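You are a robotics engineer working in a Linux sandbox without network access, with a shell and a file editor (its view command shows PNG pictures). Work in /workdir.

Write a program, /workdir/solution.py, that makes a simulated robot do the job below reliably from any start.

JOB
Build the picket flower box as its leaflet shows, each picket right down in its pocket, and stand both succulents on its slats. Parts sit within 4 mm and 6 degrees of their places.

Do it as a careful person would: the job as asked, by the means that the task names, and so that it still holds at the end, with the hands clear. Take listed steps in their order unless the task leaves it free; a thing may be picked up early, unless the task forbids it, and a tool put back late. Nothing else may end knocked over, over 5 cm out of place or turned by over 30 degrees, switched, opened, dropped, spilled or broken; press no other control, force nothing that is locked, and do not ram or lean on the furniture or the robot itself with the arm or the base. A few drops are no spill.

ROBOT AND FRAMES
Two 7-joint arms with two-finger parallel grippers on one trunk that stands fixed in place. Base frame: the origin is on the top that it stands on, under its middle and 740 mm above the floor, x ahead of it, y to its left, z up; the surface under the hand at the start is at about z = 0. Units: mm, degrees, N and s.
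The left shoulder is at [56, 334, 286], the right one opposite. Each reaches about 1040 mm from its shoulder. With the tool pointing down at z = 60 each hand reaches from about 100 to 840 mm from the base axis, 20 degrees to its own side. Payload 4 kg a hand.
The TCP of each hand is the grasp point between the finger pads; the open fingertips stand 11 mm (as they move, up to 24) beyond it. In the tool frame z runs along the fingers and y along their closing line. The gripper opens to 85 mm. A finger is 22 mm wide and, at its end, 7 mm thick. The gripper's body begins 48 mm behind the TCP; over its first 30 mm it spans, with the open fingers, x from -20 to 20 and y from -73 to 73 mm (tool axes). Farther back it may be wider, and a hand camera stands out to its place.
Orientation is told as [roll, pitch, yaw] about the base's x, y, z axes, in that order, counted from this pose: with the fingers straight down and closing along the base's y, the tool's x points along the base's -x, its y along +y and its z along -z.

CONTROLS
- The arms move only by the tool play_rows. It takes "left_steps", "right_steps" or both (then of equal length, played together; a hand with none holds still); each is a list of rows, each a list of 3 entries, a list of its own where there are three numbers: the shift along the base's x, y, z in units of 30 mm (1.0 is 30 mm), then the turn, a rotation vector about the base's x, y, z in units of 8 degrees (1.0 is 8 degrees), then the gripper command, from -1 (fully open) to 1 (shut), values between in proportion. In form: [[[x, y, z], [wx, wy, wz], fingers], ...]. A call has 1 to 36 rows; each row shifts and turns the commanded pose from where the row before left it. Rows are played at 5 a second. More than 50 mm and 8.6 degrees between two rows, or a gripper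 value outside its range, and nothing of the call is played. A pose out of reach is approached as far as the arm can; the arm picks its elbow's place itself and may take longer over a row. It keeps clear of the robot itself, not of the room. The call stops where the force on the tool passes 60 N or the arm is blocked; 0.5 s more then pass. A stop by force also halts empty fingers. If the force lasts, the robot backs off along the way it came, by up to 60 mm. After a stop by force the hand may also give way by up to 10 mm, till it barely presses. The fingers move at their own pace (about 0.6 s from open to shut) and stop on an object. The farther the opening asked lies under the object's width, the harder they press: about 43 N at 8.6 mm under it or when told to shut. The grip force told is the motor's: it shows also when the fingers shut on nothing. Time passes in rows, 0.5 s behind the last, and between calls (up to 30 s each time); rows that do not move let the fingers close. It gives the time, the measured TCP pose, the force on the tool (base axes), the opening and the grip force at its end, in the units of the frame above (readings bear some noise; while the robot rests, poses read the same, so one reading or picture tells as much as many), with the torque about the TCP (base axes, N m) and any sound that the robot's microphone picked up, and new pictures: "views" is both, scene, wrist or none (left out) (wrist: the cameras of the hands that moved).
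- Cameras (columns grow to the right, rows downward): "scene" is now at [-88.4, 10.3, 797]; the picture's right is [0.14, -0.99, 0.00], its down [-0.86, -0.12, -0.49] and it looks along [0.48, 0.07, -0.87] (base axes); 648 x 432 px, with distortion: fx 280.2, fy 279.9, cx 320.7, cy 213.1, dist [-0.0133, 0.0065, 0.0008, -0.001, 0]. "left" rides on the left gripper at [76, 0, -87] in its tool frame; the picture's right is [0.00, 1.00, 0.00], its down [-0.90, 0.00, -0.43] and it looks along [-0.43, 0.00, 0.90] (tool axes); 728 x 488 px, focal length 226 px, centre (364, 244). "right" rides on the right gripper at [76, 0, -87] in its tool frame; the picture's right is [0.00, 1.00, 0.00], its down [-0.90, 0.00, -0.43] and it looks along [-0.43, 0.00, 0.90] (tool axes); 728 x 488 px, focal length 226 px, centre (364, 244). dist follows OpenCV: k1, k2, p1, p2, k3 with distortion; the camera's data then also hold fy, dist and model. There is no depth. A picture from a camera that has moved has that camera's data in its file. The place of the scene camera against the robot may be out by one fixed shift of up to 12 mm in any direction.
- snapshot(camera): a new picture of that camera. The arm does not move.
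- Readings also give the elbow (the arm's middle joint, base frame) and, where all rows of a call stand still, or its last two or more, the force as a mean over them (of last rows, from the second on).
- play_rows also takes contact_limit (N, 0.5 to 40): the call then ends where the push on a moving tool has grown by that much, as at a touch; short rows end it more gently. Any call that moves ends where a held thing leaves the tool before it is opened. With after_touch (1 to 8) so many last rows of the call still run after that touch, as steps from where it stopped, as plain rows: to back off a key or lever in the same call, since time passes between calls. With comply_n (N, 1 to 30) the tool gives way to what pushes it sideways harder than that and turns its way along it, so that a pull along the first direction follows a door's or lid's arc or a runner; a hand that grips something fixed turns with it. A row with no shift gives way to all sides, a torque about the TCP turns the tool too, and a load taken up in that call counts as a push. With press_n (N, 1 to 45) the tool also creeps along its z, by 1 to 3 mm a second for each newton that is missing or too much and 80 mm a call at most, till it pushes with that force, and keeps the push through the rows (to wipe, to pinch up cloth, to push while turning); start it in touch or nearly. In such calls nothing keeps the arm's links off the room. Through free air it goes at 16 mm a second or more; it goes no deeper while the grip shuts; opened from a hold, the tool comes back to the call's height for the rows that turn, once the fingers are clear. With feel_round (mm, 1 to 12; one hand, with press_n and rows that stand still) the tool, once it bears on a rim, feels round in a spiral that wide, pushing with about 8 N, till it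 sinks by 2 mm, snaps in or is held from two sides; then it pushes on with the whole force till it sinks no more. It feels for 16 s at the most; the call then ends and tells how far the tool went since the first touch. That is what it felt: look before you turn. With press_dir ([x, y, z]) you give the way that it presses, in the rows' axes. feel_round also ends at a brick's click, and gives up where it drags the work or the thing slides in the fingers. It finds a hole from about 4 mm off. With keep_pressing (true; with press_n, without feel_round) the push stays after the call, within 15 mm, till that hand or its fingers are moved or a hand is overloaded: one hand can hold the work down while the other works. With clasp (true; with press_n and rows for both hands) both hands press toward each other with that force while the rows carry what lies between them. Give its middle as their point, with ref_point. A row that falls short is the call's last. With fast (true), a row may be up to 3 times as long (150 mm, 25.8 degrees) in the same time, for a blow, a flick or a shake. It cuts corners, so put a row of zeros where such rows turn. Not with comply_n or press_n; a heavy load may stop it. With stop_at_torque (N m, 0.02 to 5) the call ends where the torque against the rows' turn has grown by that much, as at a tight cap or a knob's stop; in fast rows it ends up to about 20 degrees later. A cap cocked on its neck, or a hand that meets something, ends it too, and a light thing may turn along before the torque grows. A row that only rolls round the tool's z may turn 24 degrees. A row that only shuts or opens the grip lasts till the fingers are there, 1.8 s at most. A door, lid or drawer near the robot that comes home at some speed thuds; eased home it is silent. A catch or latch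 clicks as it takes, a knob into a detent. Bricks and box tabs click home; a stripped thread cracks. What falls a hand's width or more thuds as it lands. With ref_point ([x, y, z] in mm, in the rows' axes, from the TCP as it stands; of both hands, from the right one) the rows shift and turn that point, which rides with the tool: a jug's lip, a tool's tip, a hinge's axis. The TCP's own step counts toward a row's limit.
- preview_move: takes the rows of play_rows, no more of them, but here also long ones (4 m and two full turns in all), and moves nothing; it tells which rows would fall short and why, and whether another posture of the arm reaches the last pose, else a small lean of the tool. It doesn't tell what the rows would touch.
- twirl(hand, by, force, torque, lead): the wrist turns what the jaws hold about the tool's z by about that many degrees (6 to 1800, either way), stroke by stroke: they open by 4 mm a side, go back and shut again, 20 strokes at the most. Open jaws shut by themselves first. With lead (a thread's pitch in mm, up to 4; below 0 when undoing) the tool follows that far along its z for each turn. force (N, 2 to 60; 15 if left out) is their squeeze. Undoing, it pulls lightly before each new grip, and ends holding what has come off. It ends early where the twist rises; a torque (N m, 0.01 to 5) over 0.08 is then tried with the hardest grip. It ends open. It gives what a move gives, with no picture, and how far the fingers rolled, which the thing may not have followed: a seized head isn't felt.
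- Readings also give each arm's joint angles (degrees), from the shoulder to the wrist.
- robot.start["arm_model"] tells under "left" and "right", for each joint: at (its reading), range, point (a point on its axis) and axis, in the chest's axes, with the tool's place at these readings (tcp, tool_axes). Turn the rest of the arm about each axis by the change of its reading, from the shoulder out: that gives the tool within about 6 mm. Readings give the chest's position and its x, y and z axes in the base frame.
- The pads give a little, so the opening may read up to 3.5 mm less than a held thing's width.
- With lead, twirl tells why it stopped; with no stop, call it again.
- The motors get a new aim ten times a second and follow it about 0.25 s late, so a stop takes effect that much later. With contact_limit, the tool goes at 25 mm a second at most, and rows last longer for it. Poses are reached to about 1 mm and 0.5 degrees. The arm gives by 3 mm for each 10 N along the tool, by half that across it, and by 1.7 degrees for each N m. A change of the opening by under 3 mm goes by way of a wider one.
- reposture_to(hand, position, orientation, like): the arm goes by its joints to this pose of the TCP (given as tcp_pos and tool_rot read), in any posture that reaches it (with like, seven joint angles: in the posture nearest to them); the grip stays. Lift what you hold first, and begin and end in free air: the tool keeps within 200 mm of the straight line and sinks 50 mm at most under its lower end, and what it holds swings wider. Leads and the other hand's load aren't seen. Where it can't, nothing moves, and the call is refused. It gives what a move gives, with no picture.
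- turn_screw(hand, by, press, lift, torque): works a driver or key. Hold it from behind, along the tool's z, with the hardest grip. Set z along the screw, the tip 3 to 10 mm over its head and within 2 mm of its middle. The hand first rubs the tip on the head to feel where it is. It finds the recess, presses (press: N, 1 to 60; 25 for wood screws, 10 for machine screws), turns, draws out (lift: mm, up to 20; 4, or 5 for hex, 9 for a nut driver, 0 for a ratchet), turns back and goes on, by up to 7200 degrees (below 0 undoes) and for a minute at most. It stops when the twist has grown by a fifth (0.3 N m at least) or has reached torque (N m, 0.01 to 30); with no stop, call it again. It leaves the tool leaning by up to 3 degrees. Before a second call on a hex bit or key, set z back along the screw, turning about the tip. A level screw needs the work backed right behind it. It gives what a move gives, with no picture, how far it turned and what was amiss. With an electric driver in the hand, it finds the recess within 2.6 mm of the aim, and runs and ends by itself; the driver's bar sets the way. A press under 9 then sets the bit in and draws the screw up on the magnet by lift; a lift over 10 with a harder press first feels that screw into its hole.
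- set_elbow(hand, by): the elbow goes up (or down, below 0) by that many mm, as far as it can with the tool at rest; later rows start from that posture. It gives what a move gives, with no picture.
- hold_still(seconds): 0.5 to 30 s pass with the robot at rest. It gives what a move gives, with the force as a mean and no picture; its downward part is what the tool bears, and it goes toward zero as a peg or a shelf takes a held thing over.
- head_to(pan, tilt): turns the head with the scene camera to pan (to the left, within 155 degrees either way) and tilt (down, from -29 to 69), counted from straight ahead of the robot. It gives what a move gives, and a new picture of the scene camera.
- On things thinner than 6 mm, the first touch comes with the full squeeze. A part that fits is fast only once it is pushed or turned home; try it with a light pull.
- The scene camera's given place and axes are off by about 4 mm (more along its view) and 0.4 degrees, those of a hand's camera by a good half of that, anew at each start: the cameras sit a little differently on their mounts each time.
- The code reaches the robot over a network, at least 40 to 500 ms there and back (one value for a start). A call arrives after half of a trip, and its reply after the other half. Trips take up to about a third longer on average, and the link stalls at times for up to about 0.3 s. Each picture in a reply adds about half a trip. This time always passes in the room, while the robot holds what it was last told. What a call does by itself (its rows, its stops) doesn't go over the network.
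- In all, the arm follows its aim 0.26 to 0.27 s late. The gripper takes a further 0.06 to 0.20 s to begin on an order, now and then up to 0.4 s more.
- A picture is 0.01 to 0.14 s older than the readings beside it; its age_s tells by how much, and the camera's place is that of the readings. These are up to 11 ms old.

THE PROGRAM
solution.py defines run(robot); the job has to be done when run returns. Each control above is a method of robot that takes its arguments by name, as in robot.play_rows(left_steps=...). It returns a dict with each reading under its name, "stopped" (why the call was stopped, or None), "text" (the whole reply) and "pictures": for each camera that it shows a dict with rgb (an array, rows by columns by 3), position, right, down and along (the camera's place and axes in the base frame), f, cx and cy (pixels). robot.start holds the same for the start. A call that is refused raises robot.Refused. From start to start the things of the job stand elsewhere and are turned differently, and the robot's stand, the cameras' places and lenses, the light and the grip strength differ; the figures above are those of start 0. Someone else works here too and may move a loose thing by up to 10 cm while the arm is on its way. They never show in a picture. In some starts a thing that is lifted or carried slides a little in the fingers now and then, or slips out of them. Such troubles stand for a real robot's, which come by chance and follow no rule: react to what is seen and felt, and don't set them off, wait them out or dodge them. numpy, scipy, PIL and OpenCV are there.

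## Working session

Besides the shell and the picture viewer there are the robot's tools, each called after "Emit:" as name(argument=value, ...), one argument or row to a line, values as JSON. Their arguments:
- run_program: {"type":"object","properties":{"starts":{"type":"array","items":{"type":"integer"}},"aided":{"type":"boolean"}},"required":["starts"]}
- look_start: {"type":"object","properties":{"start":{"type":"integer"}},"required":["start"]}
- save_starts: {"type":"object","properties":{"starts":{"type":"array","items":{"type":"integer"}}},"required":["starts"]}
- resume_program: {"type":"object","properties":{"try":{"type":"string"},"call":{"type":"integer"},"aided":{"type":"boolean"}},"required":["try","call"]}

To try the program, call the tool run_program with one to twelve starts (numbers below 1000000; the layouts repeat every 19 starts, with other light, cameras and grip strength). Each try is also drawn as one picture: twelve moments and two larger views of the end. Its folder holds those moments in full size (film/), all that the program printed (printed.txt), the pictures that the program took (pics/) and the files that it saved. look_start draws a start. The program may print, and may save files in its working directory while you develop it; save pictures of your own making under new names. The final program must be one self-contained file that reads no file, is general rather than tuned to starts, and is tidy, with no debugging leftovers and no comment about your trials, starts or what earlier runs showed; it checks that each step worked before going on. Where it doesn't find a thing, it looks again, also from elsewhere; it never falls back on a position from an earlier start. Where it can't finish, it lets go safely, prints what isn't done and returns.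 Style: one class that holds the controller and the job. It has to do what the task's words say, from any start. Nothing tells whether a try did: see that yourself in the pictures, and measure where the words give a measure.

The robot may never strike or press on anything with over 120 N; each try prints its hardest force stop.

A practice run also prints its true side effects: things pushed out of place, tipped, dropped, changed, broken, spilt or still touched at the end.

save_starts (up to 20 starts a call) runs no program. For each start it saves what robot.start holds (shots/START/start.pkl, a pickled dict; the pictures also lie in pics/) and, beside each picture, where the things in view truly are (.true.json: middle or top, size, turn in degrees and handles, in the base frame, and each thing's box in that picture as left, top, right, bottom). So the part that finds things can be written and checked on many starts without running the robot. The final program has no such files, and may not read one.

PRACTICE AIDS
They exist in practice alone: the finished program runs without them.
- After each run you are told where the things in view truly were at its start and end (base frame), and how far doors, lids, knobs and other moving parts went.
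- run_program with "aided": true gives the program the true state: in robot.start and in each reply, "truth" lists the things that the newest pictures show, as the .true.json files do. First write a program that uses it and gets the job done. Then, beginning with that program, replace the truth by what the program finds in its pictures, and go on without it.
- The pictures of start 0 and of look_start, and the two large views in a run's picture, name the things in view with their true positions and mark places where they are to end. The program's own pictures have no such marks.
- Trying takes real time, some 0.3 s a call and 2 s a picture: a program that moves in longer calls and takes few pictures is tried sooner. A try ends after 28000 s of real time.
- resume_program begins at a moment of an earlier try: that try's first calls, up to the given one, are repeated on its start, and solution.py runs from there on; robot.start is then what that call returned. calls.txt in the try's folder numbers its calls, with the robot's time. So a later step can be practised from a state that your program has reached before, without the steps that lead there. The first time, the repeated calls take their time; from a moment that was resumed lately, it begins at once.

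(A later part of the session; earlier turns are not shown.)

Emit:
run_program(
  starts=[60,61,63,66,67,68,70,72,74,71,75,57],
)

```text
start 60: the program ran to its end; ended at 1144 s after 437 calls; force stops 0; side effects: none; picture: runs/019_start60/film.png
truly, at the start (base frame, mm): pot slat middle [280.0, 345.0, 19.0], turned 0.0 degrees; potted succulent middle [207.0, -341.0, 48.0], turned -111.0 degrees; pot slat middle [280.0, 285.0, 19.0], turned 0.0 degrees; potted succulent middle [381.0, -308.0, 48.0], turned -95.0 degrees; tall green picket middle [426.0, 205.0, 97.0], turned -90.0 degrees; tall green picket middle [426.0, -205.0, 97.0], turned -90.0 degrees; bare pine picket middle [368.0, 205.0, 83.0], turned -90.0 degrees; bare pine picket middle [368.0, -205.0, 83.0], turned -90.0 degrees; bare pine picket middle [252.0, 205.0, 83.0], turned -90.0 degrees; bare pine picket middle [310.0, -205.0, 83.0], turned -90.0 degrees; short white picket middle [194.0, 205.0, 70.0], turned -90.0 degrees; short white picket middle [310.0, 205.0, 70.0], turned -90.0 degrees; short white picket middle [194.0, -205.0, 70.0], turned -90.0 degrees; short white picket middle [252.0, -205.0, 70.0], turned -90.0 degrees; flower box frame middle [265.0, 0.0, 43.0], turned -90.0 degrees; picket board middle [310.0, 0.0, 19.0], turned -90.0 degrees
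truly, at the end (base frame, mm): pot slat middle [243.0, -1.0, 73.0], turned -90.0 degrees; potted succulent middle [265.0, -39.0, 116.0], turned -111.0 degrees; pot slat middle [288.0, -1.0, 73.0], turned 90.0 degrees; potted succulent middle [266.0, 40.0, 116.0], turned -95.0 degrees; tall green picket middle [334.0, -1.0, 107.0], turned 90.0 degrees; tall green picket middle [197.0, 0.0, 107.0], turned 90.0 degrees; bare pine picket middle [334.0, 59.0, 93.0], turned 90.0 degrees; bare pine picket middle [334.0, -58.0, 93.0], turned 90.0 degrees; bare pine picket middle [197.0, 58.0, 93.0], turned -90.0 degrees; bare pine picket middle [197.0, -58.0, 93.0], turned -90.0 degrees; short white picket middle [236.0, 99.0, 80.0], turned -180.0 degrees; short white picket middle [295.0, 98.0, 80.0], turned 0.0 degrees; short white picket middle [294.0, -98.0, 80.0], turned 0.0 degrees; short white picket middle [236.0, -98.0, 80.0], turned 0.0 degrees

start 61: the program ran to its end; ended at 1016 s after 405 calls; force stops 0; side effects: none; picture: runs/019_start61/film.png
truly, at the start (base frame, mm): pot slat middle [330.0, 295.0, 19.0], turned 0.0 degrees; potted succulent middle [221.0, -399.0, 48.0], turned -149.0 degrees; pot slat middle [330.0, 235.0, 19.0], turned 0.0 degrees; potted succulent middle [428.0, -415.0, 48.0], turned 80.0 degrees; tall green picket middle [476.0, 155.0, 97.0], turned -90.0 degrees; tall green picket middle [476.0, -255.0, 97.0], turned -90.0 degrees; bare pine picket middle [418.0, 155.0, 83.0], turned -90.0 degrees; bare pine picket middle [418.0, -255.0, 83.0], turned -90.0 degrees; bare pine picket middle [302.0, 155.0, 83.0], turned -90.0 degrees; bare pine picket middle [360.0, -255.0, 83.0], turned -90.0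 degrees; short white picket middle [244.0, 155.0, 70.0], turned -90.0 degrees; short white picket middle [360.0, 155.0, 70.0], turned -90.0 degrees; short white picket middle [244.0, -255.0, 70.0], turned -90.0 degrees; short white picket middle [302.0, -255.0, 70.0], turned -90.0 degrees; flower box frame middle [315.0, -50.0, 43.0], turned -90.0 degrees; flower box leaflet middle [641.0, -85.0, 133.0], turned -91.0 degrees
truly, at the end (base frame, mm): pot slat middle [293.0, -50.0, 73.0], turned -90.0 degrees; potted succulent middle [316.0, -89.0, 116.0], turned -74.0 degrees; pot slat middle [339.0, -50.0, 73.0], turned 90.0 degrees; potted succulent middle [315.0, -11.0, 116.0], turned 80.0 degrees; tall green picket middle [247.0, -51.0, 107.0], turned -90.0 degrees; tall green picket middle [385.0, -50.0, 107.0], turned 90.0 degrees; bare pine picket middle [385.0, 9.0, 93.0], turned 90.0 degrees; bare pine picket middle [385.0, -108.0, 93.0], turned 90.0 degrees; bare pine picket middle [246.0, 9.0, 93.0], turned -90.0 degrees; bare pine picket middle [247.0, -109.0, 93.0], turned 90.0 degrees; short white picket middle [345.0, 48.0, 80.0], turned -180.0 degrees; short white picket middle [287.0, 49.0, 80.0], turned 0.0 degrees; short white picket middle [287.0, -148.0, 80.0], turned 0.0 degrees; short white picket middle [346.0, -148.0, 80.0], turned 0.0 degrees

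start 63: the program ran to its end; ended at 1166 s after 473 calls; force stops 0; side effects: none; picture: runs/019_start63/film.png
truly, at the start (base frame, mm): pot slat middle [280.0, 345.0, 19.0], turned 0.0 degrees; potted succulent middle [195.0, -346.0, 48.0], turned 91.0 degrees; pot slat middle [280.0, 285.0, 19.0], turned 0.0 degrees; potted succulent middle [392.0, -303.0, 48.0], turned -151.0 degrees; tall green picket middle [426.0, 205.0, 97.0], turned -90.0 degrees; tall green picket middle [426.0, -205.0, 97.0], turned -90.0 degrees; bare pine picket middle [368.0, 205.0, 83.0], turned -90.0 degrees; bare pine picket middle [368.0, -205.0, 83.0], turned -90.0 degrees; bare pine picket middle [252.0, 205.0, 83.0], turned -90.0 degrees; bare pine picket middle [310.0, -205.0, 83.0], turned -90.0 degrees; short white picket middle [194.0, 205.0, 70.0], turned -90.0 degrees; short white picket middle [310.0, 205.0, 70.0], turned -90.0 degrees; short white picket middle [194.0, -205.0, 70.0], turned -90.0 degrees; short white picket middle [252.0, -205.0, 70.0], turned -90.0 degrees; flower box leaflet middle [591.0, -27.0, 133.0], turned -87.0 degrees; picket board middle [310.0, 0.0, 19.0], turned -90.0 degrees
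truly, at the end (base frame, mm): pot slat middle [242.0, 1.0, 73.0], turned -90.0 degrees; potted succulent middle [265.0, -39.0, 116.0], turned 91.0 degrees; pot slat middle [289.0, 1.0, 73.0], turned 90.0 degrees; potted succulent middle [266.0, 41.0, 116.0], turned -151.0 degrees; tall green picket middle [333.0, 1.0, 107.0], turned 90.0 degrees; tall green picket middle [196.0, 0.0, 107.0], turned 90.0 degrees; bare pine picket middle [333.0, 59.0, 93.0], turned 90.0 degrees; bare pine picket middle [334.0, -59.0, 93.0], turned 90.0 degrees; bare pine picket middle [196.0, 59.0, 93.0], turned -90.0 degrees; bare pine picket middle [197.0, -58.0, 93.0], turned 90.0 degrees; short white picket middle [236.0, 98.0, 80.0], turned -180.0 degrees; short white picket middle [295.0, 98.0, 80.0], turned 0.0 degrees; short white picket middle [295.0, -98.0, 80.0], turned -180.0 degrees; short white picket middle [235.0, -99.0, 80.0], turned 0.0 degrees

start 66: the program ran to its end; ended at 906 s after 372 calls; force stops 0; side effects: none; picture: runs/019_start66/film.png
truly, at the start (base frame, mm): pot slat middle [330.0, 245.0, 19.0], turned 0.0 degrees; potted succulent middle [270.0, -470.0, 48.0], turned -78.0 degrees; pot slat middle [330.0, 185.0, 19.0], turned 0.0 degrees; potted succulent middle [407.0, -426.0, 48.0], turned -29.0 degrees; tall green picket middle [476.0, 105.0, 97.0], turned -90.0 degrees; tall green picket middle [476.0, -305.0, 97.0], turned -90.0 degrees; bare pine picket middle [418.0, 105.0, 83.0], turned -90.0 degrees; bare pine picket middle [418.0, -305.0, 83.0], turned -90.0 degrees; bare pine picket middle [302.0, 105.0, 83.0], turned -90.0 degrees; bare pine picket middle [360.0, -305.0, 83.0], turned -90.0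 degrees; short white picket middle [244.0, 105.0, 70.0], turned -90.0 degrees; short white picket middle [360.0, 105.0, 70.0], turned -90.0 degrees; short white picket middle [244.0, -305.0, 70.0], turned -90.0 degrees; short white picket middle [302.0, -305.0, 70.0], turned -90.0 degrees; flower box leaflet middle [640.0, -71.0, 133.0], turned -88.0 degrees; picket board middle [360.0, -100.0, 19.0], turned -90.0 degrees
truly, at the end (base frame, mm): pot slat middle [292.0, -100.0, 73.0], turned 90.0 degrees; potted succulent middle [316.0, -140.0, 116.0], turned -18.0 degrees; pot slat middle [339.0, -99.0, 73.0], turned 90.0 degrees; potted succulent middle [316.0, -60.0, 116.0], turned -74.0 degrees; tall green picket middle [246.0, -99.0, 107.0], turned 90.0 degrees; tall green picket middle [384.0, -100.0, 107.0], turned 90.0 degrees; bare pine picket middle [247.0, -41.0, 93.0], turned 90.0 degrees; bare pine picket middle [385.0, -158.0, 93.0], turned 90.0 degrees; bare pine picket middle [384.0, -42.0, 93.0], turned -90.0 degrees; bare pine picket middle [247.0, -158.0, 93.0], turned 90.0 degrees; short white picket middle [287.0, -2.0, 80.0], turned -180.0 degrees; short white picket middle [346.0, -3.0, 80.0], turned 180.0 degrees; short white picket middle [286.0, -199.0, 80.0], turned 0.0 degrees; short white picket middle [345.0, -199.0, 80.0], turned 0.0 degrees

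start 67: the program ran to its end; ended at 980 s after 405 calls; force stops 0; side effects: none; picture: runs/019_start67/film.png
truly, at the start (base frame, mm): pot slat middle [330.0, 345.0, 19.0], turned 0.0 degrees; potted succulent middle [278.0, -366.0, 48.0], turned -79.0 degrees; pot slat middle [330.0, 285.0, 19.0], turned 0.0 degrees; potted succulent middle [413.0, -344.0, 48.0], turned 117.0 degrees; tall green picket middle [476.0, 205.0, 97.0], turned -90.0 degrees; tall green picket middle [476.0, -205.0, 97.0], turned -90.0 degrees; bare pine picket middle [418.0, 205.0, 83.0], turned -90.0 degrees; bare pine picket middle [418.0, -205.0, 83.0], turned -90.0 degrees; bare pine picket middle [302.0, 205.0, 83.0], turned -90.0 degrees; bare pine picket middle [360.0, -205.0, 83.0], turned -90.0 degrees; short white picket middle [244.0, 205.0, 70.0], turned -90.0 degrees; short white picket middle [360.0, 205.0, 70.0], turned -90.0 degrees; short white picket middle [244.0, -205.0, 70.0], turned -90.0 degrees; short white picket middle [302.0, -205.0, 70.0], turned -90.0 degrees; flower box leaflet middle [647.0, 22.0, 133.0], turned -89.0 degrees; flower box frame middle [315.0, 0.0, 43.0], turned -90.0 degrees
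truly, at the end (base frame, mm): pot slat middle [292.0, 0.0, 73.0], turned -90.0 degrees; potted succulent middle [315.0, -41.0, 116.0], turned -33.0 degrees; pot slat middle [338.0, 0.0, 73.0], turned 90.0 degrees; potted succulent middle [315.0, 40.0, 116.0], turned 118.0 degrees; tall green picket middle [383.0, 1.0, 107.0], turned 90.0 degrees; tall green picket middle [247.0, 0.0, 107.0], turned -90.0 degrees; bare pine picket middle [384.0, 59.0, 93.0], turned 90.0 degrees; bare pine picket middle [246.0, -58.0, 93.0], turned -90.0 degrees; bare pine picket middle [246.0, 59.0, 93.0], turned 90.0 degrees; bare pine picket middle [384.0, -58.0, 93.0], turned -90.0 degrees; short white picket middle [345.0, 98.0, 80.0], turned -180.0 degrees; short white picket middle [286.0, 99.0, 80.0], turned 0.0 degrees; short white picket middle [345.0, -98.0, 80.0], turned 0.0 degrees; short white picket middle [286.0, -99.0, 80.0], turned 0.0 degrees

start 68: the program ran to its end; ended at 950 s after 409 calls; force stops 0; side effects: none; picture: runs/019_start68/film.png
truly, at the start (base frame, mm): pot slat middle [280.0, 395.0, 19.0], turned 0.0 degrees; potted succulent middle [178.0, -294.0, 48.0], turned -24.0 degrees; pot slat middle [280.0, 335.0, 19.0], turned 0.0 degrees; potted succulent middle [397.0, -319.0, 48.0], turned 172.0 degrees; tall green picket middle [426.0, 255.0, 97.0], turned -90.0 degrees; tall green picket middle [426.0, -155.0, 97.0], turned -90.0 degrees; bare pine picket middle [368.0, 255.0, 83.0], turned -90.0 degrees; bare pine picket middle [368.0, -155.0, 83.0], turned -90.0 degrees; bare pine picket middle [252.0, 255.0, 83.0], turned -90.0 degrees; bare pine picket middle [310.0, -155.0, 83.0], turned -90.0 degrees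; short white picket middle [194.0, 255.0, 70.0], turned -90.0 degrees; short white picket middle [310.0, 255.0, 70.0], turned -90.0 degrees; short white picket middle [194.0, -155.0, 70.0], turned -90.0 degrees; short white picket middle [252.0, -155.0, 70.0], turned -90.0 degrees; flower box leaflet middle [607.0, 67.0, 133.0], turned -90.0 degrees; flower box frame middle [265.0, 50.0, 43.0], turned -90.0 degrees
truly, at the end (base frame, mm): pot slat middle [289.0, 50.0, 73.0], turned -90.0 degrees; potted succulent middle [266.0, 88.0, 116.0], turned -24.0 degrees; pot slat middle [242.0, 48.0, 73.0], turned -90.0 degrees; potted succulent middle [265.0, 10.0, 116.0], turned 139.0 degrees; tall green picket middle [196.0, 50.0, 107.0], turned -90.0 degrees; tall green picket middle [334.0, 50.0, 107.0], turned 90.0 degrees; bare pine picket middle [333.0, -10.0, 93.0], turned 90.0 degrees; bare pine picket middle [333.0, 108.0, 93.0], turned -90.0 degrees; bare pine picket middle [196.0, 109.0, 93.0], turned -90.0 degrees; bare pine picket middle [197.0, -9.0, 93.0], turned -90.0 degrees; short white picket middle [236.0, 148.0, 80.0], turned 180.0 degrees; short white picket middle [295.0, 148.0, 80.0], turned 180.0 degrees; short white picket middle [293.0, -49.0, 80.0], turned 0.0 degrees; short white picket middle [236.0, -49.0, 80.0], turned 0.0 degrees

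start 70: the program did not end by itself; ended at 94 s after 38 calls; force stops 0; side effects: none; picture: runs/019_start70/film.png
truly, at the start (base frame, mm): pot slat middle [280.0, 345.0, 19.0], turned 0.0 degrees; potted succulent middle [204.0, -359.0, 48.0], turned 17.0 degrees; pot slat middle [280.0, 285.0, 19.0], turned 0.0 degrees; potted succulent middle [385.0, -348.0, 48.0], turned 5.0 degrees; tall green picket middle [426.0, 205.0, 97.0], turned -90.0 degrees; tall green picket middle [426.0, -205.0, 97.0], turned -90.0 degrees; bare pine picket middle [368.0, 205.0, 83.0], turned -90.0 degrees; bare pine picket middle [368.0, -205.0, 83.0], turned -90.0 degrees; bare pine picket middle [252.0, 205.0, 83.0], turned -90.0 degrees; bare pine picket middle [310.0, -205.0, 83.0], turned -90.0 degrees; short white picket middle [194.0, 205.0, 70.0], turned -90.0 degrees; short white picket middle [310.0, 205.0, 70.0], turned -90.0 degrees; short white picket middle [194.0, -205.0, 70.0], turned -90.0 degrees; short white picket middle [252.0, -205.0, 70.0], turned -90.0 degrees; flower box leaflet middle [591.0, -127.0, 133.0], turned -92.0 degrees; flower box frame middle [265.0, 0.0, 43.0], turned -90.0 degrees
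truly, at the end (base frame, mm): pot slat middle [280.0, 345.0, 19.0], turned 0.0 degrees; potted succulent middle [204.0, -359.0, 48.0], turned 17.0 degrees; pot slat middle [280.0, 285.0, 19.0], turned 0.0 degrees; potted succulent middle [385.0, -348.0, 48.0], turned 5.0 degrees; tall green picket middle [426.0, 205.0, 97.0], turned -90.0 degrees; tall green picket middle [426.0, -205.0, 97.0], turned -90.0 degrees; bare pine picket middle [368.0, 205.0, 83.0], turned -90.0 degrees; bare pine picket middle [368.0, -205.0, 83.0], turned -90.0 degrees; bare pine picket middle [252.0, 205.0, 83.0], turned -90.0 degrees; bare pine picket middle [310.0, -205.0, 83.0], turned -90.0 degrees; short white picket middle [194.0, 205.0, 70.0], turned -90.0 degrees; short white picket middle [310.0, 205.0, 70.0], turned -90.0 degrees; short white picket middle [194.0, -205.0, 70.0], turned -90.0 degrees; short white picket middle [252.0, -205.0, 70.0], turned -90.0 degrees

start 72: the program ran to its end; ended at 109 s after 38 calls; force stops 0; side effects: none; picture: runs/019_start72/film.png
truly, at the start (base frame, mm): pot slat middle [280.0, 245.0, 19.0], turned 0.0 degrees; potted succulent middle [188.0, -406.0, 48.0], turned 99.0 degrees; pot slat middle [280.0, 185.0, 19.0], turned 0.0 degrees; potted succulent middle [367.0, -372.0, 48.0], turned 180.0 degrees; tall green picket middle [426.0, 105.0, 97.0], turned -90.0 degrees; tall green picket middle [426.0, -305.0, 97.0], turned -90.0 degrees; bare pine picket middle [368.0, 105.0, 83.0], turned -90.0 degrees; bare pine picket middle [368.0, -305.0, 83.0], turned -90.0 degrees; bare pine picket middle [252.0, 105.0, 83.0], turned -90.0 degrees; bare pine picket middle [310.0, -305.0, 83.0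], turned -90.0 degrees; short white picket middle [194.0, 105.0, 70.0], turned -90.0 degrees; short white picket middle [310.0, 105.0, 70.0], turned -90.0 degrees; short white picket middle [194.0, -305.0, 70.0], turned -90.0 degrees; short white picket middle [252.0, -305.0, 70.0], turned -90.0 degrees; flower box leaflet middle [591.0, -127.0, 133.0], turned -89.0 degrees; picket board middle [310.0, -100.0, 19.0], turned -90.0 degrees
truly, at the end (base frame, mm): pot slat middle [280.0, 245.0, 19.0], turned 0.0 degrees; potted succulent middle [188.0, -406.0, 48.0], turned 99.0 degrees; pot slat middle [280.0, 185.0, 19.0], turned 0.0 degrees; potted succulent middle [367.0, -372.0, 48.0], turned 180.0 degrees; tall green picket middle [426.0, 105.0, 97.0], turned -90.0 degrees; tall green picket middle [426.0, -305.0, 97.0], turned -90.0 degrees; bare pine picket middle [368.0, 105.0, 83.0], turned -90.0 degrees; bare pine picket middle [368.0, -305.0, 83.0], turned -90.0 degrees; bare pine picket middle [252.0, 105.0, 83.0], turned -90.0 degrees; bare pine picket middle [310.0, -305.0, 83.0], turned -90.0 degrees; short white picket middle [194.0, 105.0, 70.0], turned -90.0 degrees; short white picket middle [310.0, 105.0, 70.0], turned -90.0 degrees; short white picket middle [194.0, -305.0, 70.0], turned -90.0 degrees; short white picket middle [252.0, -305.0, 70.0], turned -90.0 degrees
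Stopped early: the left camera did not find the frame
Not done: the slat at x 23, y 0 of the frame
Not done: the slat at x -23, y 0 of the frame
Not done: the green picket at x 69, y 0 of the frame
Not done: the green picket at x -69, y 0 of the frame
Not done: the pine picket at x 69, y -59 of the frame
Not done: the pine picket at x -69, y -59 of the frame
Not done: the pine picket at x 69, y 59 of the frame
Not done: the pine picket at x -69, y 59 of the frame
Not done: the white picket at x -29, y 98 of the frame
Not done: the white picket at x 29, y 98 of the frame
Not done: the white picket at x -29, y -98 of the frame
Not done: the white picket at x 29, y -98 of the frame
Not done: the succulent at x 0, y 40 of the frame
Not done: the succulent at x 0, y -40 of the frame

start 74: the program ran to its end; ended at 104 s after 39 calls; force stops 0; side effects: none; picture: runs/019_start74/film.png
truly, at the start (base frame, mm): pot slat middle [330.0, 345.0, 19.0], turned 0.0 degrees; potted succulent middle [265.0, -280.0, 48.0], turned -101.0 degrees; pot slat middle [340.0, 270.0, 19.0], turned 175.0 degrees; potted succulent middle [427.0, -318.0, 48.0], turned 107.0 degrees; tall green picket middle [476.0, 205.0, 97.0], turned -90.0 degrees; tall green picket middle [476.0, -205.0, 97.0], turned -90.0 degrees; bare pine picket middle [418.0, 205.0, 83.0], turned -90.0 degrees; bare pine picket middle [418.0, -205.0, 83.0], turned -90.0 degrees; bare pine picket middle [302.0, 205.0, 83.0], turned -90.0 degrees; bare pine picket middle [360.0, -205.0, 83.0], turned -90.0 degrees; short white picket middle [244.0, 205.0, 70.0], turned -90.0 degrees; short white picket middle [360.0, 205.0, 70.0], turned -90.0 degrees; short white picket middle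 [244.0, -205.0, 70.0], turned -90.0 degrees; short white picket middle [302.0, -205.0, 70.0], turned -90.0 degrees; flower box frame middle [315.0, 0.0, 43.0], turned -90.0 degrees; picket board middle [360.0, 0.0, 19.0], turned -90.0 degrees
truly, at the end (base frame, mm): pot slat middle [330.0, 345.0, 19.0], turned 0.0 degrees; potted succulent middle [265.0, -280.0, 48.0], turned -101.0 degrees; pot slat middle [340.0, 270.0, 19.0], turned 175.0 degrees; potted succulent middle [427.0, -318.0, 48.0], turned 107.0 degrees; tall green picket middle [476.0, 205.0, 97.0], turned -90.0 degrees; tall green picket middle [476.0, -205.0, 97.0], turned -90.0 degrees; bare pine picket middle [418.0, 205.0, 83.0], turned -90.0 degrees; bare pine picket middle [418.0, -205.0, 83.0], turned -90.0 degrees; bare pine picket middle [302.0, 205.0, 83.0], turned -90.0 degrees; bare pine picket middle [360.0, -205.0, 83.0], turned -90.0 degrees; short white picket middle [244.0, 205.0, 70.0], turned -90.0 degrees; short white picket middle [360.0, 205.0, 70.0], turned -90.0 degrees; short white picket middle [244.0, -205.0, 70.0], turned -90.0 degrees; short white picket middle [302.0, -205.0, 70.0], turned -90.0 degrees
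Stopped early: the left camera did not find the frame
Not done: the slat at x 23, y 0 of the frame
Not done: the slat at x -23, y 0 of the frame
Not done: the green picket at x 69, y 0 of the frame
Not done: the green picket at x -69, y 0 of the frame
Not done: the pine picket at x 69, y -59 of the frame
Not done: the pine picket at x -69, y -59 of the frame
Not done: the pine picket at x 69, y 59 of the frame
Not done: the pine picket at x -69, y 59 of the frame
Not done: the white picket at x -29, y 98 of the frame
Not done: the white picket at x 29, y 98 of the frame
Not done: the white picket at x -29, y -98 of the frame
Not done: the white picket at x 29, y -98 of the frame
Not done: the succulent at x 0, y 40 of the frame
Not done: the succulent at x 0, y -40 of the frame

start 71: the program ran to its end; ended at 1289 s after 466 calls; force stops 0; side effects: none; picture: runs/019_start71/film.png
truly, at the start (base frame, mm): pot slat middle [330.0, 295.0, 19.0], turned 0.0 degrees; potted succulent middle [162.0, -227.0, 27.0], turned -136.0 degrees; pot slat middle [330.0, 235.0, 19.0], turned 0.0 degrees; potted succulent middle [390.0, -365.0, 48.0], turned -10.0 degrees; tall green picket middle [476.0, 155.0, 97.0], turned -90.0 degrees; tall green picket middle [476.0, -255.0, 97.0], turned -90.0 degrees; bare pine picket middle [418.0, 155.0, 83.0], turned -90.0 degrees; bare pine picket middle [418.0, -255.0, 83.0], turned -90.0 degrees; bare pine picket middle [302.0, 155.0, 83.0], turned -90.0 degrees; bare pine picket middle [360.0, -255.0, 83.0], turned -90.0 degrees; short white picket middle [244.0, 155.0, 70.0], turned -90.0 degrees; short white picket middle [360.0, 155.0, 70.0], turned -90.0 degrees; short white picket middle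 [244.0, -255.0, 70.0], turned -90.0 degrees; short white picket middle [302.0, -255.0, 70.0], turned -90.0 degrees; flower box leaflet middle [651.0, -17.0, 133.0], turned -88.0 degrees; flower box frame middle [315.0, -50.0, 43.0], turned -90.0 degrees
truly, at the end (base frame, mm): pot slat middle [292.0, -50.0, 73.0], turned -90.0 degrees; potted succulent middle [317.0, -89.0, 116.0], turned 33.0 degrees; pot slat middle [339.0, -50.0, 73.0], turned 90.0 degrees; potted succulent middle [315.0, -10.0, 116.0], turned -10.0 degrees; tall green picket middle [384.0, -49.0, 107.0], turned -90.0 degrees; tall green picket middle [247.0, -51.0, 107.0], turned 90.0 degrees; bare pine picket middle [384.0, 9.0, 93.0], turned 90.0 degrees; bare pine picket middle [384.0, -108.0, 93.0], turned 90.0 degrees; bare pine picket middle [246.0, 8.0, 93.0], turned 90.0 degrees; bare pine picket middle [247.0, -108.0, 93.0], turned 90.0 degrees; short white picket middle [344.0, 48.0, 80.0], turned -179.0 degrees; short white picket middle [286.0, 48.0, 80.0], turned -180.0 degrees; short white picket middle [285.0, -148.0, 80.0], turned 0.0 degrees; short white picket middle [345.0, -148.0, 80.0], turned 0.0 degrees

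start 75: the program ran to its end; ended at 1923 s after 679 calls; force stops 0; side effects: none; picture: runs/019_start75/film.png
truly, at the start (base frame, mm): pot slat middle [330.0, 345.0, 19.0], turned 0.0 degrees; potted succulent middle [146.0, -369.0, 26.0], turned -136.0 degrees; pot slat middle [330.0, 285.0, 19.0], turned 0.0 degrees; potted succulent middle [401.0, -286.0, 48.0], turned -25.0 degrees; tall green picket middle [476.0, 205.0, 97.0], turned -90.0 degrees; tall green picket middle [476.0, -205.0, 97.0], turned -90.0 degrees; bare pine picket middle [418.0, 205.0, 83.0], turned -90.0 degrees; bare pine picket middle [418.0, -205.0, 83.0], turned -90.0 degrees; bare pine picket middle [302.0, 205.0, 83.0], turned -90.0 degrees; bare pine picket middle [360.0, -205.0, 83.0], turned -90.0 degrees; short white picket middle [244.0, 205.0, 70.0], turned -90.0 degrees; short white picket middle [360.0, 205.0, 70.0], turned -90.0 degrees; short white picket middle [244.0, -205.0, 70.0], turned -90.0 degrees; short white picket middle [302.0, -205.0, 70.0], turned -90.0 degrees; flower box frame middle [315.0, 0.0, 43.0], turned -90.0 degrees; picket board middle [360.0, 0.0, 19.0], turned -90.0 degrees
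truly, at the end (base frame, mm): pot slat middle [294.0, 0.0, 73.0], turned -90.0 degrees; potted succulent middle [340.0, -481.0, 27.0], turned 9.0 degrees; pot slat middle [340.0, 0.0, 73.0], turned 90.0 degrees; potted succulent middle [316.0, 40.0, 116.0], turned -85.0 degrees; tall green picket middle [385.0, 0.0, 107.0], turned 90.0 degrees; tall green picket middle [246.0, 0.0, 107.0], turned 90.0 degrees; bare pine picket middle [384.0, 59.0, 93.0], turned 90.0 degrees; bare pine picket middle [247.0, -59.0, 93.0], turned 90.0 degrees; bare pine picket middle [247.0, 59.0, 93.0], turned 90.0 degrees; bare pine picket middle [384.0, -58.0, 93.0], turned -90.0 degrees; short white picket middle [345.0, 99.0, 80.0], turned -180.0 degrees; short white picket middle [287.0, 99.0, 80.0], turned 0.0 degrees; short white picket middle [346.0, -98.0, 80.0], turned 0.0 degrees; short white picket middle [287.0, -97.0, 80.0], turned 0.0 degrees
Stopped early: a succulent could not be put in its place
Not done: the succulent at x 0, y -40 of the frame

start 57: the program ran to its end; ended at 1194 s after 471 calls; force stops 0; side effects: none; picture: runs/019_start57/film.png
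truly, at the start (base frame, mm): pot slat middle [280.0, 445.0, 19.0], turned 0.0 degrees; potted succulent middle [205.0, -272.0, 48.0], turned 17.0 degrees; pot slat middle [280.0, 385.0, 19.0], turned 0.0 degrees; potted succulent middle [343.0, -273.0, 48.0], turned 2.0 degrees; tall green picket middle [426.0, 305.0, 97.0], turned -90.0 degrees; tall green picket middle [426.0, -105.0, 97.0], turned -90.0 degrees; bare pine picket middle [368.0, 305.0, 83.0], turned -90.0 degrees; bare pine picket middle [368.0, -105.0, 83.0], turned -90.0 degrees; bare pine picket middle [252.0, 305.0, 83.0], turned -90.0 degrees; bare pine picket middle [310.0, -105.0, 83.0], turned -90.0 degrees; short white picket middle [194.0, 305.0, 70.0], turned -90.0 degrees; short white picket middle [310.0, 305.0, 70.0], turned -90.0 degrees; short white picket middle [194.0, -105.0, 70.0], turned -90.0 degrees; short white picket middle [252.0, -105.0, 70.0], turned -90.0 degrees; flower box leaflet middle [580.0, 100.0, 133.0], turned -90.0 degrees; flower box frame middle [265.0, 100.0, 43.0], turned -90.0 degrees
truly, at the end (base frame, mm): pot slat middle [288.0, 102.0, 73.0], turned -90.0 degrees; potted succulent middle [265.0, 60.0, 116.0], turned 2.0 degrees; pot slat middle [241.0, 102.0, 73.0], turned -90.0 degrees; potted succulent middle [264.0, 141.0, 116.0], turned 2.0 degrees; tall green picket middle [334.0, 101.0, 107.0], turned 90.0 degrees; tall green picket middle [196.0, 100.0, 107.0], turned -90.0 degrees; bare pine picket middle [334.0, 160.0, 93.0], turned 90.0 degrees; bare pine picket middle [196.0, 42.0, 93.0], turned -90.0 degrees; bare pine picket middle [196.0, 160.0, 93.0], turned -90.0 degrees; bare pine picket middle [334.0, 42.0, 93.0], turned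 -90.0 degrees; short white picket middle [294.0, 3.0, 80.0], turned 180.0 degrees; short white picket middle [236.0, 3.0, 80.0], turned 0.0 degrees; short white picket middle [295.0, 198.0, 80.0], turned 0.0 degrees; short white picket middle [236.0, 199.0, 80.0], turned 180.0 degrees
```

```bash
cd /workdir; for s in 70 72 74; do echo == $s; ls runs/019_start$s runs/019_start$s/pics | head -40; cat runs/019_start$s/printed.txt | head -20; tail -12 runs/019_start$s/calls.txt | cut -c1-200; done
```

```text
== 70
runs/019_start70:
calls.txt
film
film.png
pics
printed.txt
solution.py

runs/019_start70/pics:
000_left.json
000_left.png
000_right.json
000_right.png
000_scene.json
000_scene.png
001_scene.json
001_scene.png
002_scene.json
002_scene.png
009_scene.json
009_scene.png
013_right.json
013_right.png
017_right.json
017_right.png
021_right.json
021_right.png
025_right.json
025_right.png
033_left.json
033_left.png
037_left.json
037_left.png
041_left.json
041_left.png
045_left.json
045_left.png
050_scene.json
050_scene.png
27 70.3 s play_rows
28 70.5 s snapshot
29 71.9 s play_rows
30 76.2 s play_rows
31 76.4 s snapshot
32 80.3 s play_rows
33 84.4 s play_rows
34 84.6 s snapshot
35 86.0 s play_rows
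36 90.1 s play_rows
37 93.3 s reposture_to
38 93.5 s snapshot
== 72
runs/019_start72:
calls.txt
film
film.png
pics
printed.txt
solution.py

runs/019_start72/pics:
000_left.json
000_left.png
000_right.json
000_right.png
000_scene.json
000_scene.png
001_scene.json
001_scene.png
002_scene.json
002_scene.png
009_scene.json
009_scene.png
013_right.json
013_right.png
017_right.json
017_right.png
021_right.json
021_right.png
025_right.json
025_right.png
032_left.json
032_left.png
036_left.json
036_left.png
040_left.json
040_left.png
044_left.json
044_left.png
048_left.json
048_left.png
Stopped early: the left camera did not find the frame
Not done: the slat at x 23, y 0 of the frame
Not done: the slat at x -23, y 0 of the frame
Not done: the green picket at x 69, y 0 of the frame
Not done: the green picket at x -69, y 0 of the frame
Not done: the pine picket at x 69, y -59 of the frame
Not done: the pine picket at x -69, y -59 of the frame
Not done: the pine picket at x 69, y 59 of the frame
Not done: the pine picket at x -69, y 59 of the frame
Not done: the white picket at x -29, y 98 of the frame
Not done: the white picket at x 29, y 98 of the frame
Not done: the white picket at x -29, y -98 of the frame
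Not done: the white picket at x 29, y -98 of the frame
Not done: the succulent at x 0, y 40 of the frame
Not done: the succulent at x 0, y -40 of the frame
27 75.3 s snapshot
28 76.9 s play_rows
29 81.3 s play_rows
30 81.6 s snapshot
31 85.6 s play_rows
32 88.8 s play_rows
33 89.1 s snapshot
34 93.7 s play_rows
35 98.1 s play_rows
36 98.3 s snapshot
37 103.4 s play_rows
38 109.2 s play_rows
== 74
runs/019_start74:
calls.txt
film
film.png
pics
printed.txt
solution.py

runs/019_start74/pics:
000_left.json
000_left.png
000_right.json
000_right.png
000_scene.json
000_scene.png
001_scene.json
001_scene.png
002_scene.json
002_scene.png
009_scene.json
009_scene.png
013_right.json
013_right.png
017_right.json
017_right.png
021_right.json
021_right.png
025_right.json
025_right.png
033_left.json
033_left.png
037_left.json
037_left.png
041_left.json
041_left.png
045_left.json
045_left.png
049_left.json
049_left.png
Stopped early: the left camera did not find the frame
Not done: the slat at x 23, y 0 of the frame
Not done: the slat at x -23, y 0 of the frame
Not done: the green picket at x 69, y 0 of the frame
Not done: the green picket at x -69, y 0 of the frame
Not done: the pine picket at x 69, y -59 of the frame
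Not done: the pine picket at x -69, y -59 of the frame
Not done: the pine picket at x 69, y 59 of the frame
Not done: the pine picket at x -69, y 59 of the frame
Not done: the white picket at x -29, y 98 of the frame
Not done: the white picket at x 29, y 98 of the frame
Not done: the white picket at x -29, y -98 of the frame
Not done: the white picket at x 29, y -98 of the frame
Not done: the succulent at x 0, y 40 of the frame
Not done: the succulent at x 0, y -40 of the frame
28 70.7 s snapshot
29 72.2 s play_rows
30 76.6 s play_rows
31 76.8 s snapshot
32 80.7 s play_rows
33 83.9 s play_rows
34 84.1 s snapshot
35 88.5 s play_rows
36 92.9 s play_rows
37 93.1 s snapshot
38 98.2 s play_rows
39 103.7 s play_rows
```

View /workdir/runs/019_start70/film.png

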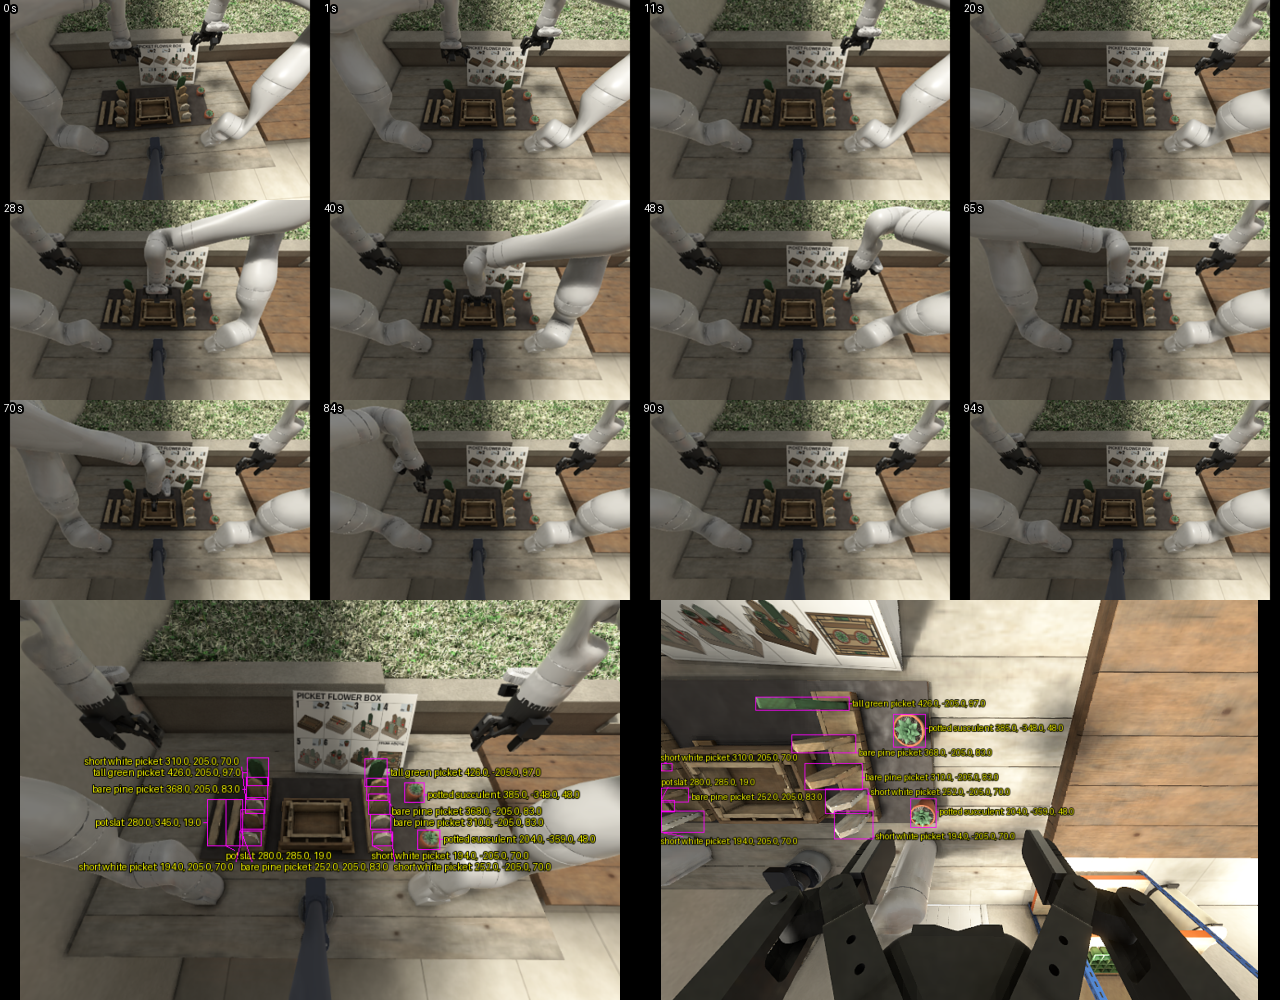

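```bash
cd /workdir; cat /sys/fs/cgroup/memory.events /sys/fs/cgroup/memory.max /sys/fs/cgroup/memory.peak 2>&1; dmesg 2>&1 | tail -5; free -m; for s in 60 61 63 66 67 68 70 72 74 71 75 57; do stat -c '%n %y' runs/019_start$s/solution.py runs/019_start$s/pics/001_scene.png runs/019_start$s/calls.txt | cut -c1-70; done; cat dev/off.py; python - <<'E'
import cv2,numpy as np
ims=[]
for s,ns in ((72,(32,36,40,44,48,13)),(74,(33,37,41,45,49,13))):
    for n in ns:
        import glob
        f=glob.glob(f'runs/019_start{s}/pics/{n:03d}_*.png')[0]
        ims.append(cv2.resize(cv2.imread(f),(546,366)))
cv2.imwrite('dev/m.png',np.vstack([np.hstack(ims[i:i+3]) for i in range(0,12,3)]))
E
```

```text
cat: /sys/fs/cgroup/memory.events: No such file or directory
cat: /sys/fs/cgroup/memory.max: No such file or directory
cat: /sys/fs/cgroup/memory.peak: No such file or directory
bash: line 29: dmesg: command not found
               total        used        free      shared  buff/cache   available
Mem:            3984         352        3581          13         273        3632
Swap:              0           0           0
runs/019_start60/solution.py 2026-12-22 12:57:15.623228548 +0000
runs/019_start60/pics/001_scene.png 1970-01-01 00:00:00.000000000 +000
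runs/019_start60/calls.txt 1970-01-01 00:00:00.000000000 +0000
runs/019_start61/solution.py 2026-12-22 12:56:54.569292899 +0000
runs/019_start61/pics/001_scene.png 1970-01-01 00:00:00.000000000 +000
runs/019_start61/calls.txt 1970-01-01 00:00:00.000000000 +0000
runs/019_start63/solution.py 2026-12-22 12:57:45.364689251 +0000
runs/019_start63/pics/001_scene.png 1970-01-01 00:00:00.000000000 +000
runs/019_start63/calls.txt 1970-01-01 00:00:00.000000000 +0000
runs/019_start66/solution.py 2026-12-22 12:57:20.307985169 +0000
runs/019_start66/pics/001_scene.png 1970-01-01 00:00:00.000000000 +000
runs/019_start66/calls.txt 1970-01-01 00:00:00.000000000 +0000
runs/019_start67/solution.py 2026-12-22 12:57:20.120558105 +0000
runs/019_start67/pics/001_scene.png 1970-01-01 00:00:00.000000000 +000
runs/019_start67/calls.txt 1970-01-01 00:00:00.000000000 +0000
runs/019_start68/solution.py 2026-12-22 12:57:46.084526646 +0000
runs/019_start68/pics/001_scene.png 1970-01-01 00:00:00.000000000 +000
runs/019_start68/calls.txt 1970-01-01 00:00:00.000000000 +0000
runs/019_start70/solution.py 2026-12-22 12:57:42.633826008 +0000
runs/019_start70/pics/001_scene.png 1970-01-01 00:00:00.000000000 +000
runs/019_start70/calls.txt 1970-01-01 00:00:00.000000000 +0000
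runs/019_start72/solution.py 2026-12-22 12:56:54.435100993 +0000
runs/019_start72/pics/001_scene.png 1970-01-01 00:00:00.000000000 +000
runs/019_start72/calls.txt 1970-01-01 00:00:00.000000000 +0000
runs/019_start74/solution.py 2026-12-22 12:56:54.311225715 +0000
runs/019_start74/pics/001_scene.png 1970-01-01 00:00:00.000000000 +000
runs/019_start74/calls.txt 1970-01-01 00:00:00.000000000 +0000
runs/019_start71/solution.py 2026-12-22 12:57:47.294807682 +0000
runs/019_start71/pics/001_scene.png 1970-01-01 00:00:00.000000000 +000
runs/019_start71/calls.txt 1970-01-01 00:00:00.000000000 +0000
runs/019_start75/solution.py 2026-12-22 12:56:53.654831055 +0000
runs/019_start75/pics/001_scene.png 1970-01-01 00:00:00.000000000 +000
runs/019_start75/calls.txt 1970-01-01 00:00:00.000000000 +0000
runs/019_start57/solution.py 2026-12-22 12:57:19.960781821 +0000
runs/019_start57/pics/001_scene.png 1970-01-01 00:00:00.000000000 +000
runs/019_start57/calls.txt 1970-01-01 00:00:00.000000000 +0000
# offline: rebuild a job from a log entry
import sys,os,time,json,pickle,copy
sys.path[:0]=['/workdir/dev']
from util import load,loadlog,sheet
for f in ('a_geometry','b_models','c_vision','d_job'): exec(compile(open(f'/workdir/src/{f}.py').read(),f,'exec'))
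np.set_printoptions(suppress=True,precision=2,linewidth=200)
def six(p): return np.r_[p[:3,3],Rotation.from_matrix(p[:3,:3]).as_rotvec(degrees=True)].round(1)
class FakeRobot:
    class Refused(Exception): pass
    def __init__(s,l): s.l=l; s.start=l['st']
    def snapshot(s,camera): return {'pictures':{camera:s.l['pic']}}
def jobof(l):
    j=FlowerBox(FakeRobot(l)); j.__dict__.update(copy.deepcopy(l['job'])); j.fixed=j.fixed+list(l["extra"]); return j
def viewat(l,ref=None):
    j=jobof(l)
    if ref is not None: j.site,j.mount,j.wood=ref.site,ref.mount,ref.wood
    return j.look(l['cam'])
def draw(v,items,s=2,others=(),col=(0,255,255)):
    im=cv2.resize((v['image']**1.3*255).astype(np.uint8),None,fx=s,fy=s,interpolation=cv2.INTER_CUBIC)
    for kind,pose in items:
        t=MODELS[kind]
        for u in project(v,moved(pose,t['edges'][visible_edges(v,t,pose,others),:3]))[0]:
            cv2.circle(im,(int(((u[0]+.5)*s-.5)*16),int(((u[1]+.5)*s-.5)*16)),10,col,-1,cv2.LINE_AA,4)
    return im
KIND={'tall green picket':'green','bare pine picket':'pine','short white picket':'white','pot slat':'slat','potted succulent':'pot'}
def trueparts(l):
    site=l['job']['site']['left']
    return [(KIND[t['name']],np.array(t['centre'])-site[:3,3],t['yaw'],t['size']) for t in l['truth'] or [] if t['name'] in KIND]
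def LOG(run): return loadlog(f'/workdir/runs/{run}/log.pkl')
```

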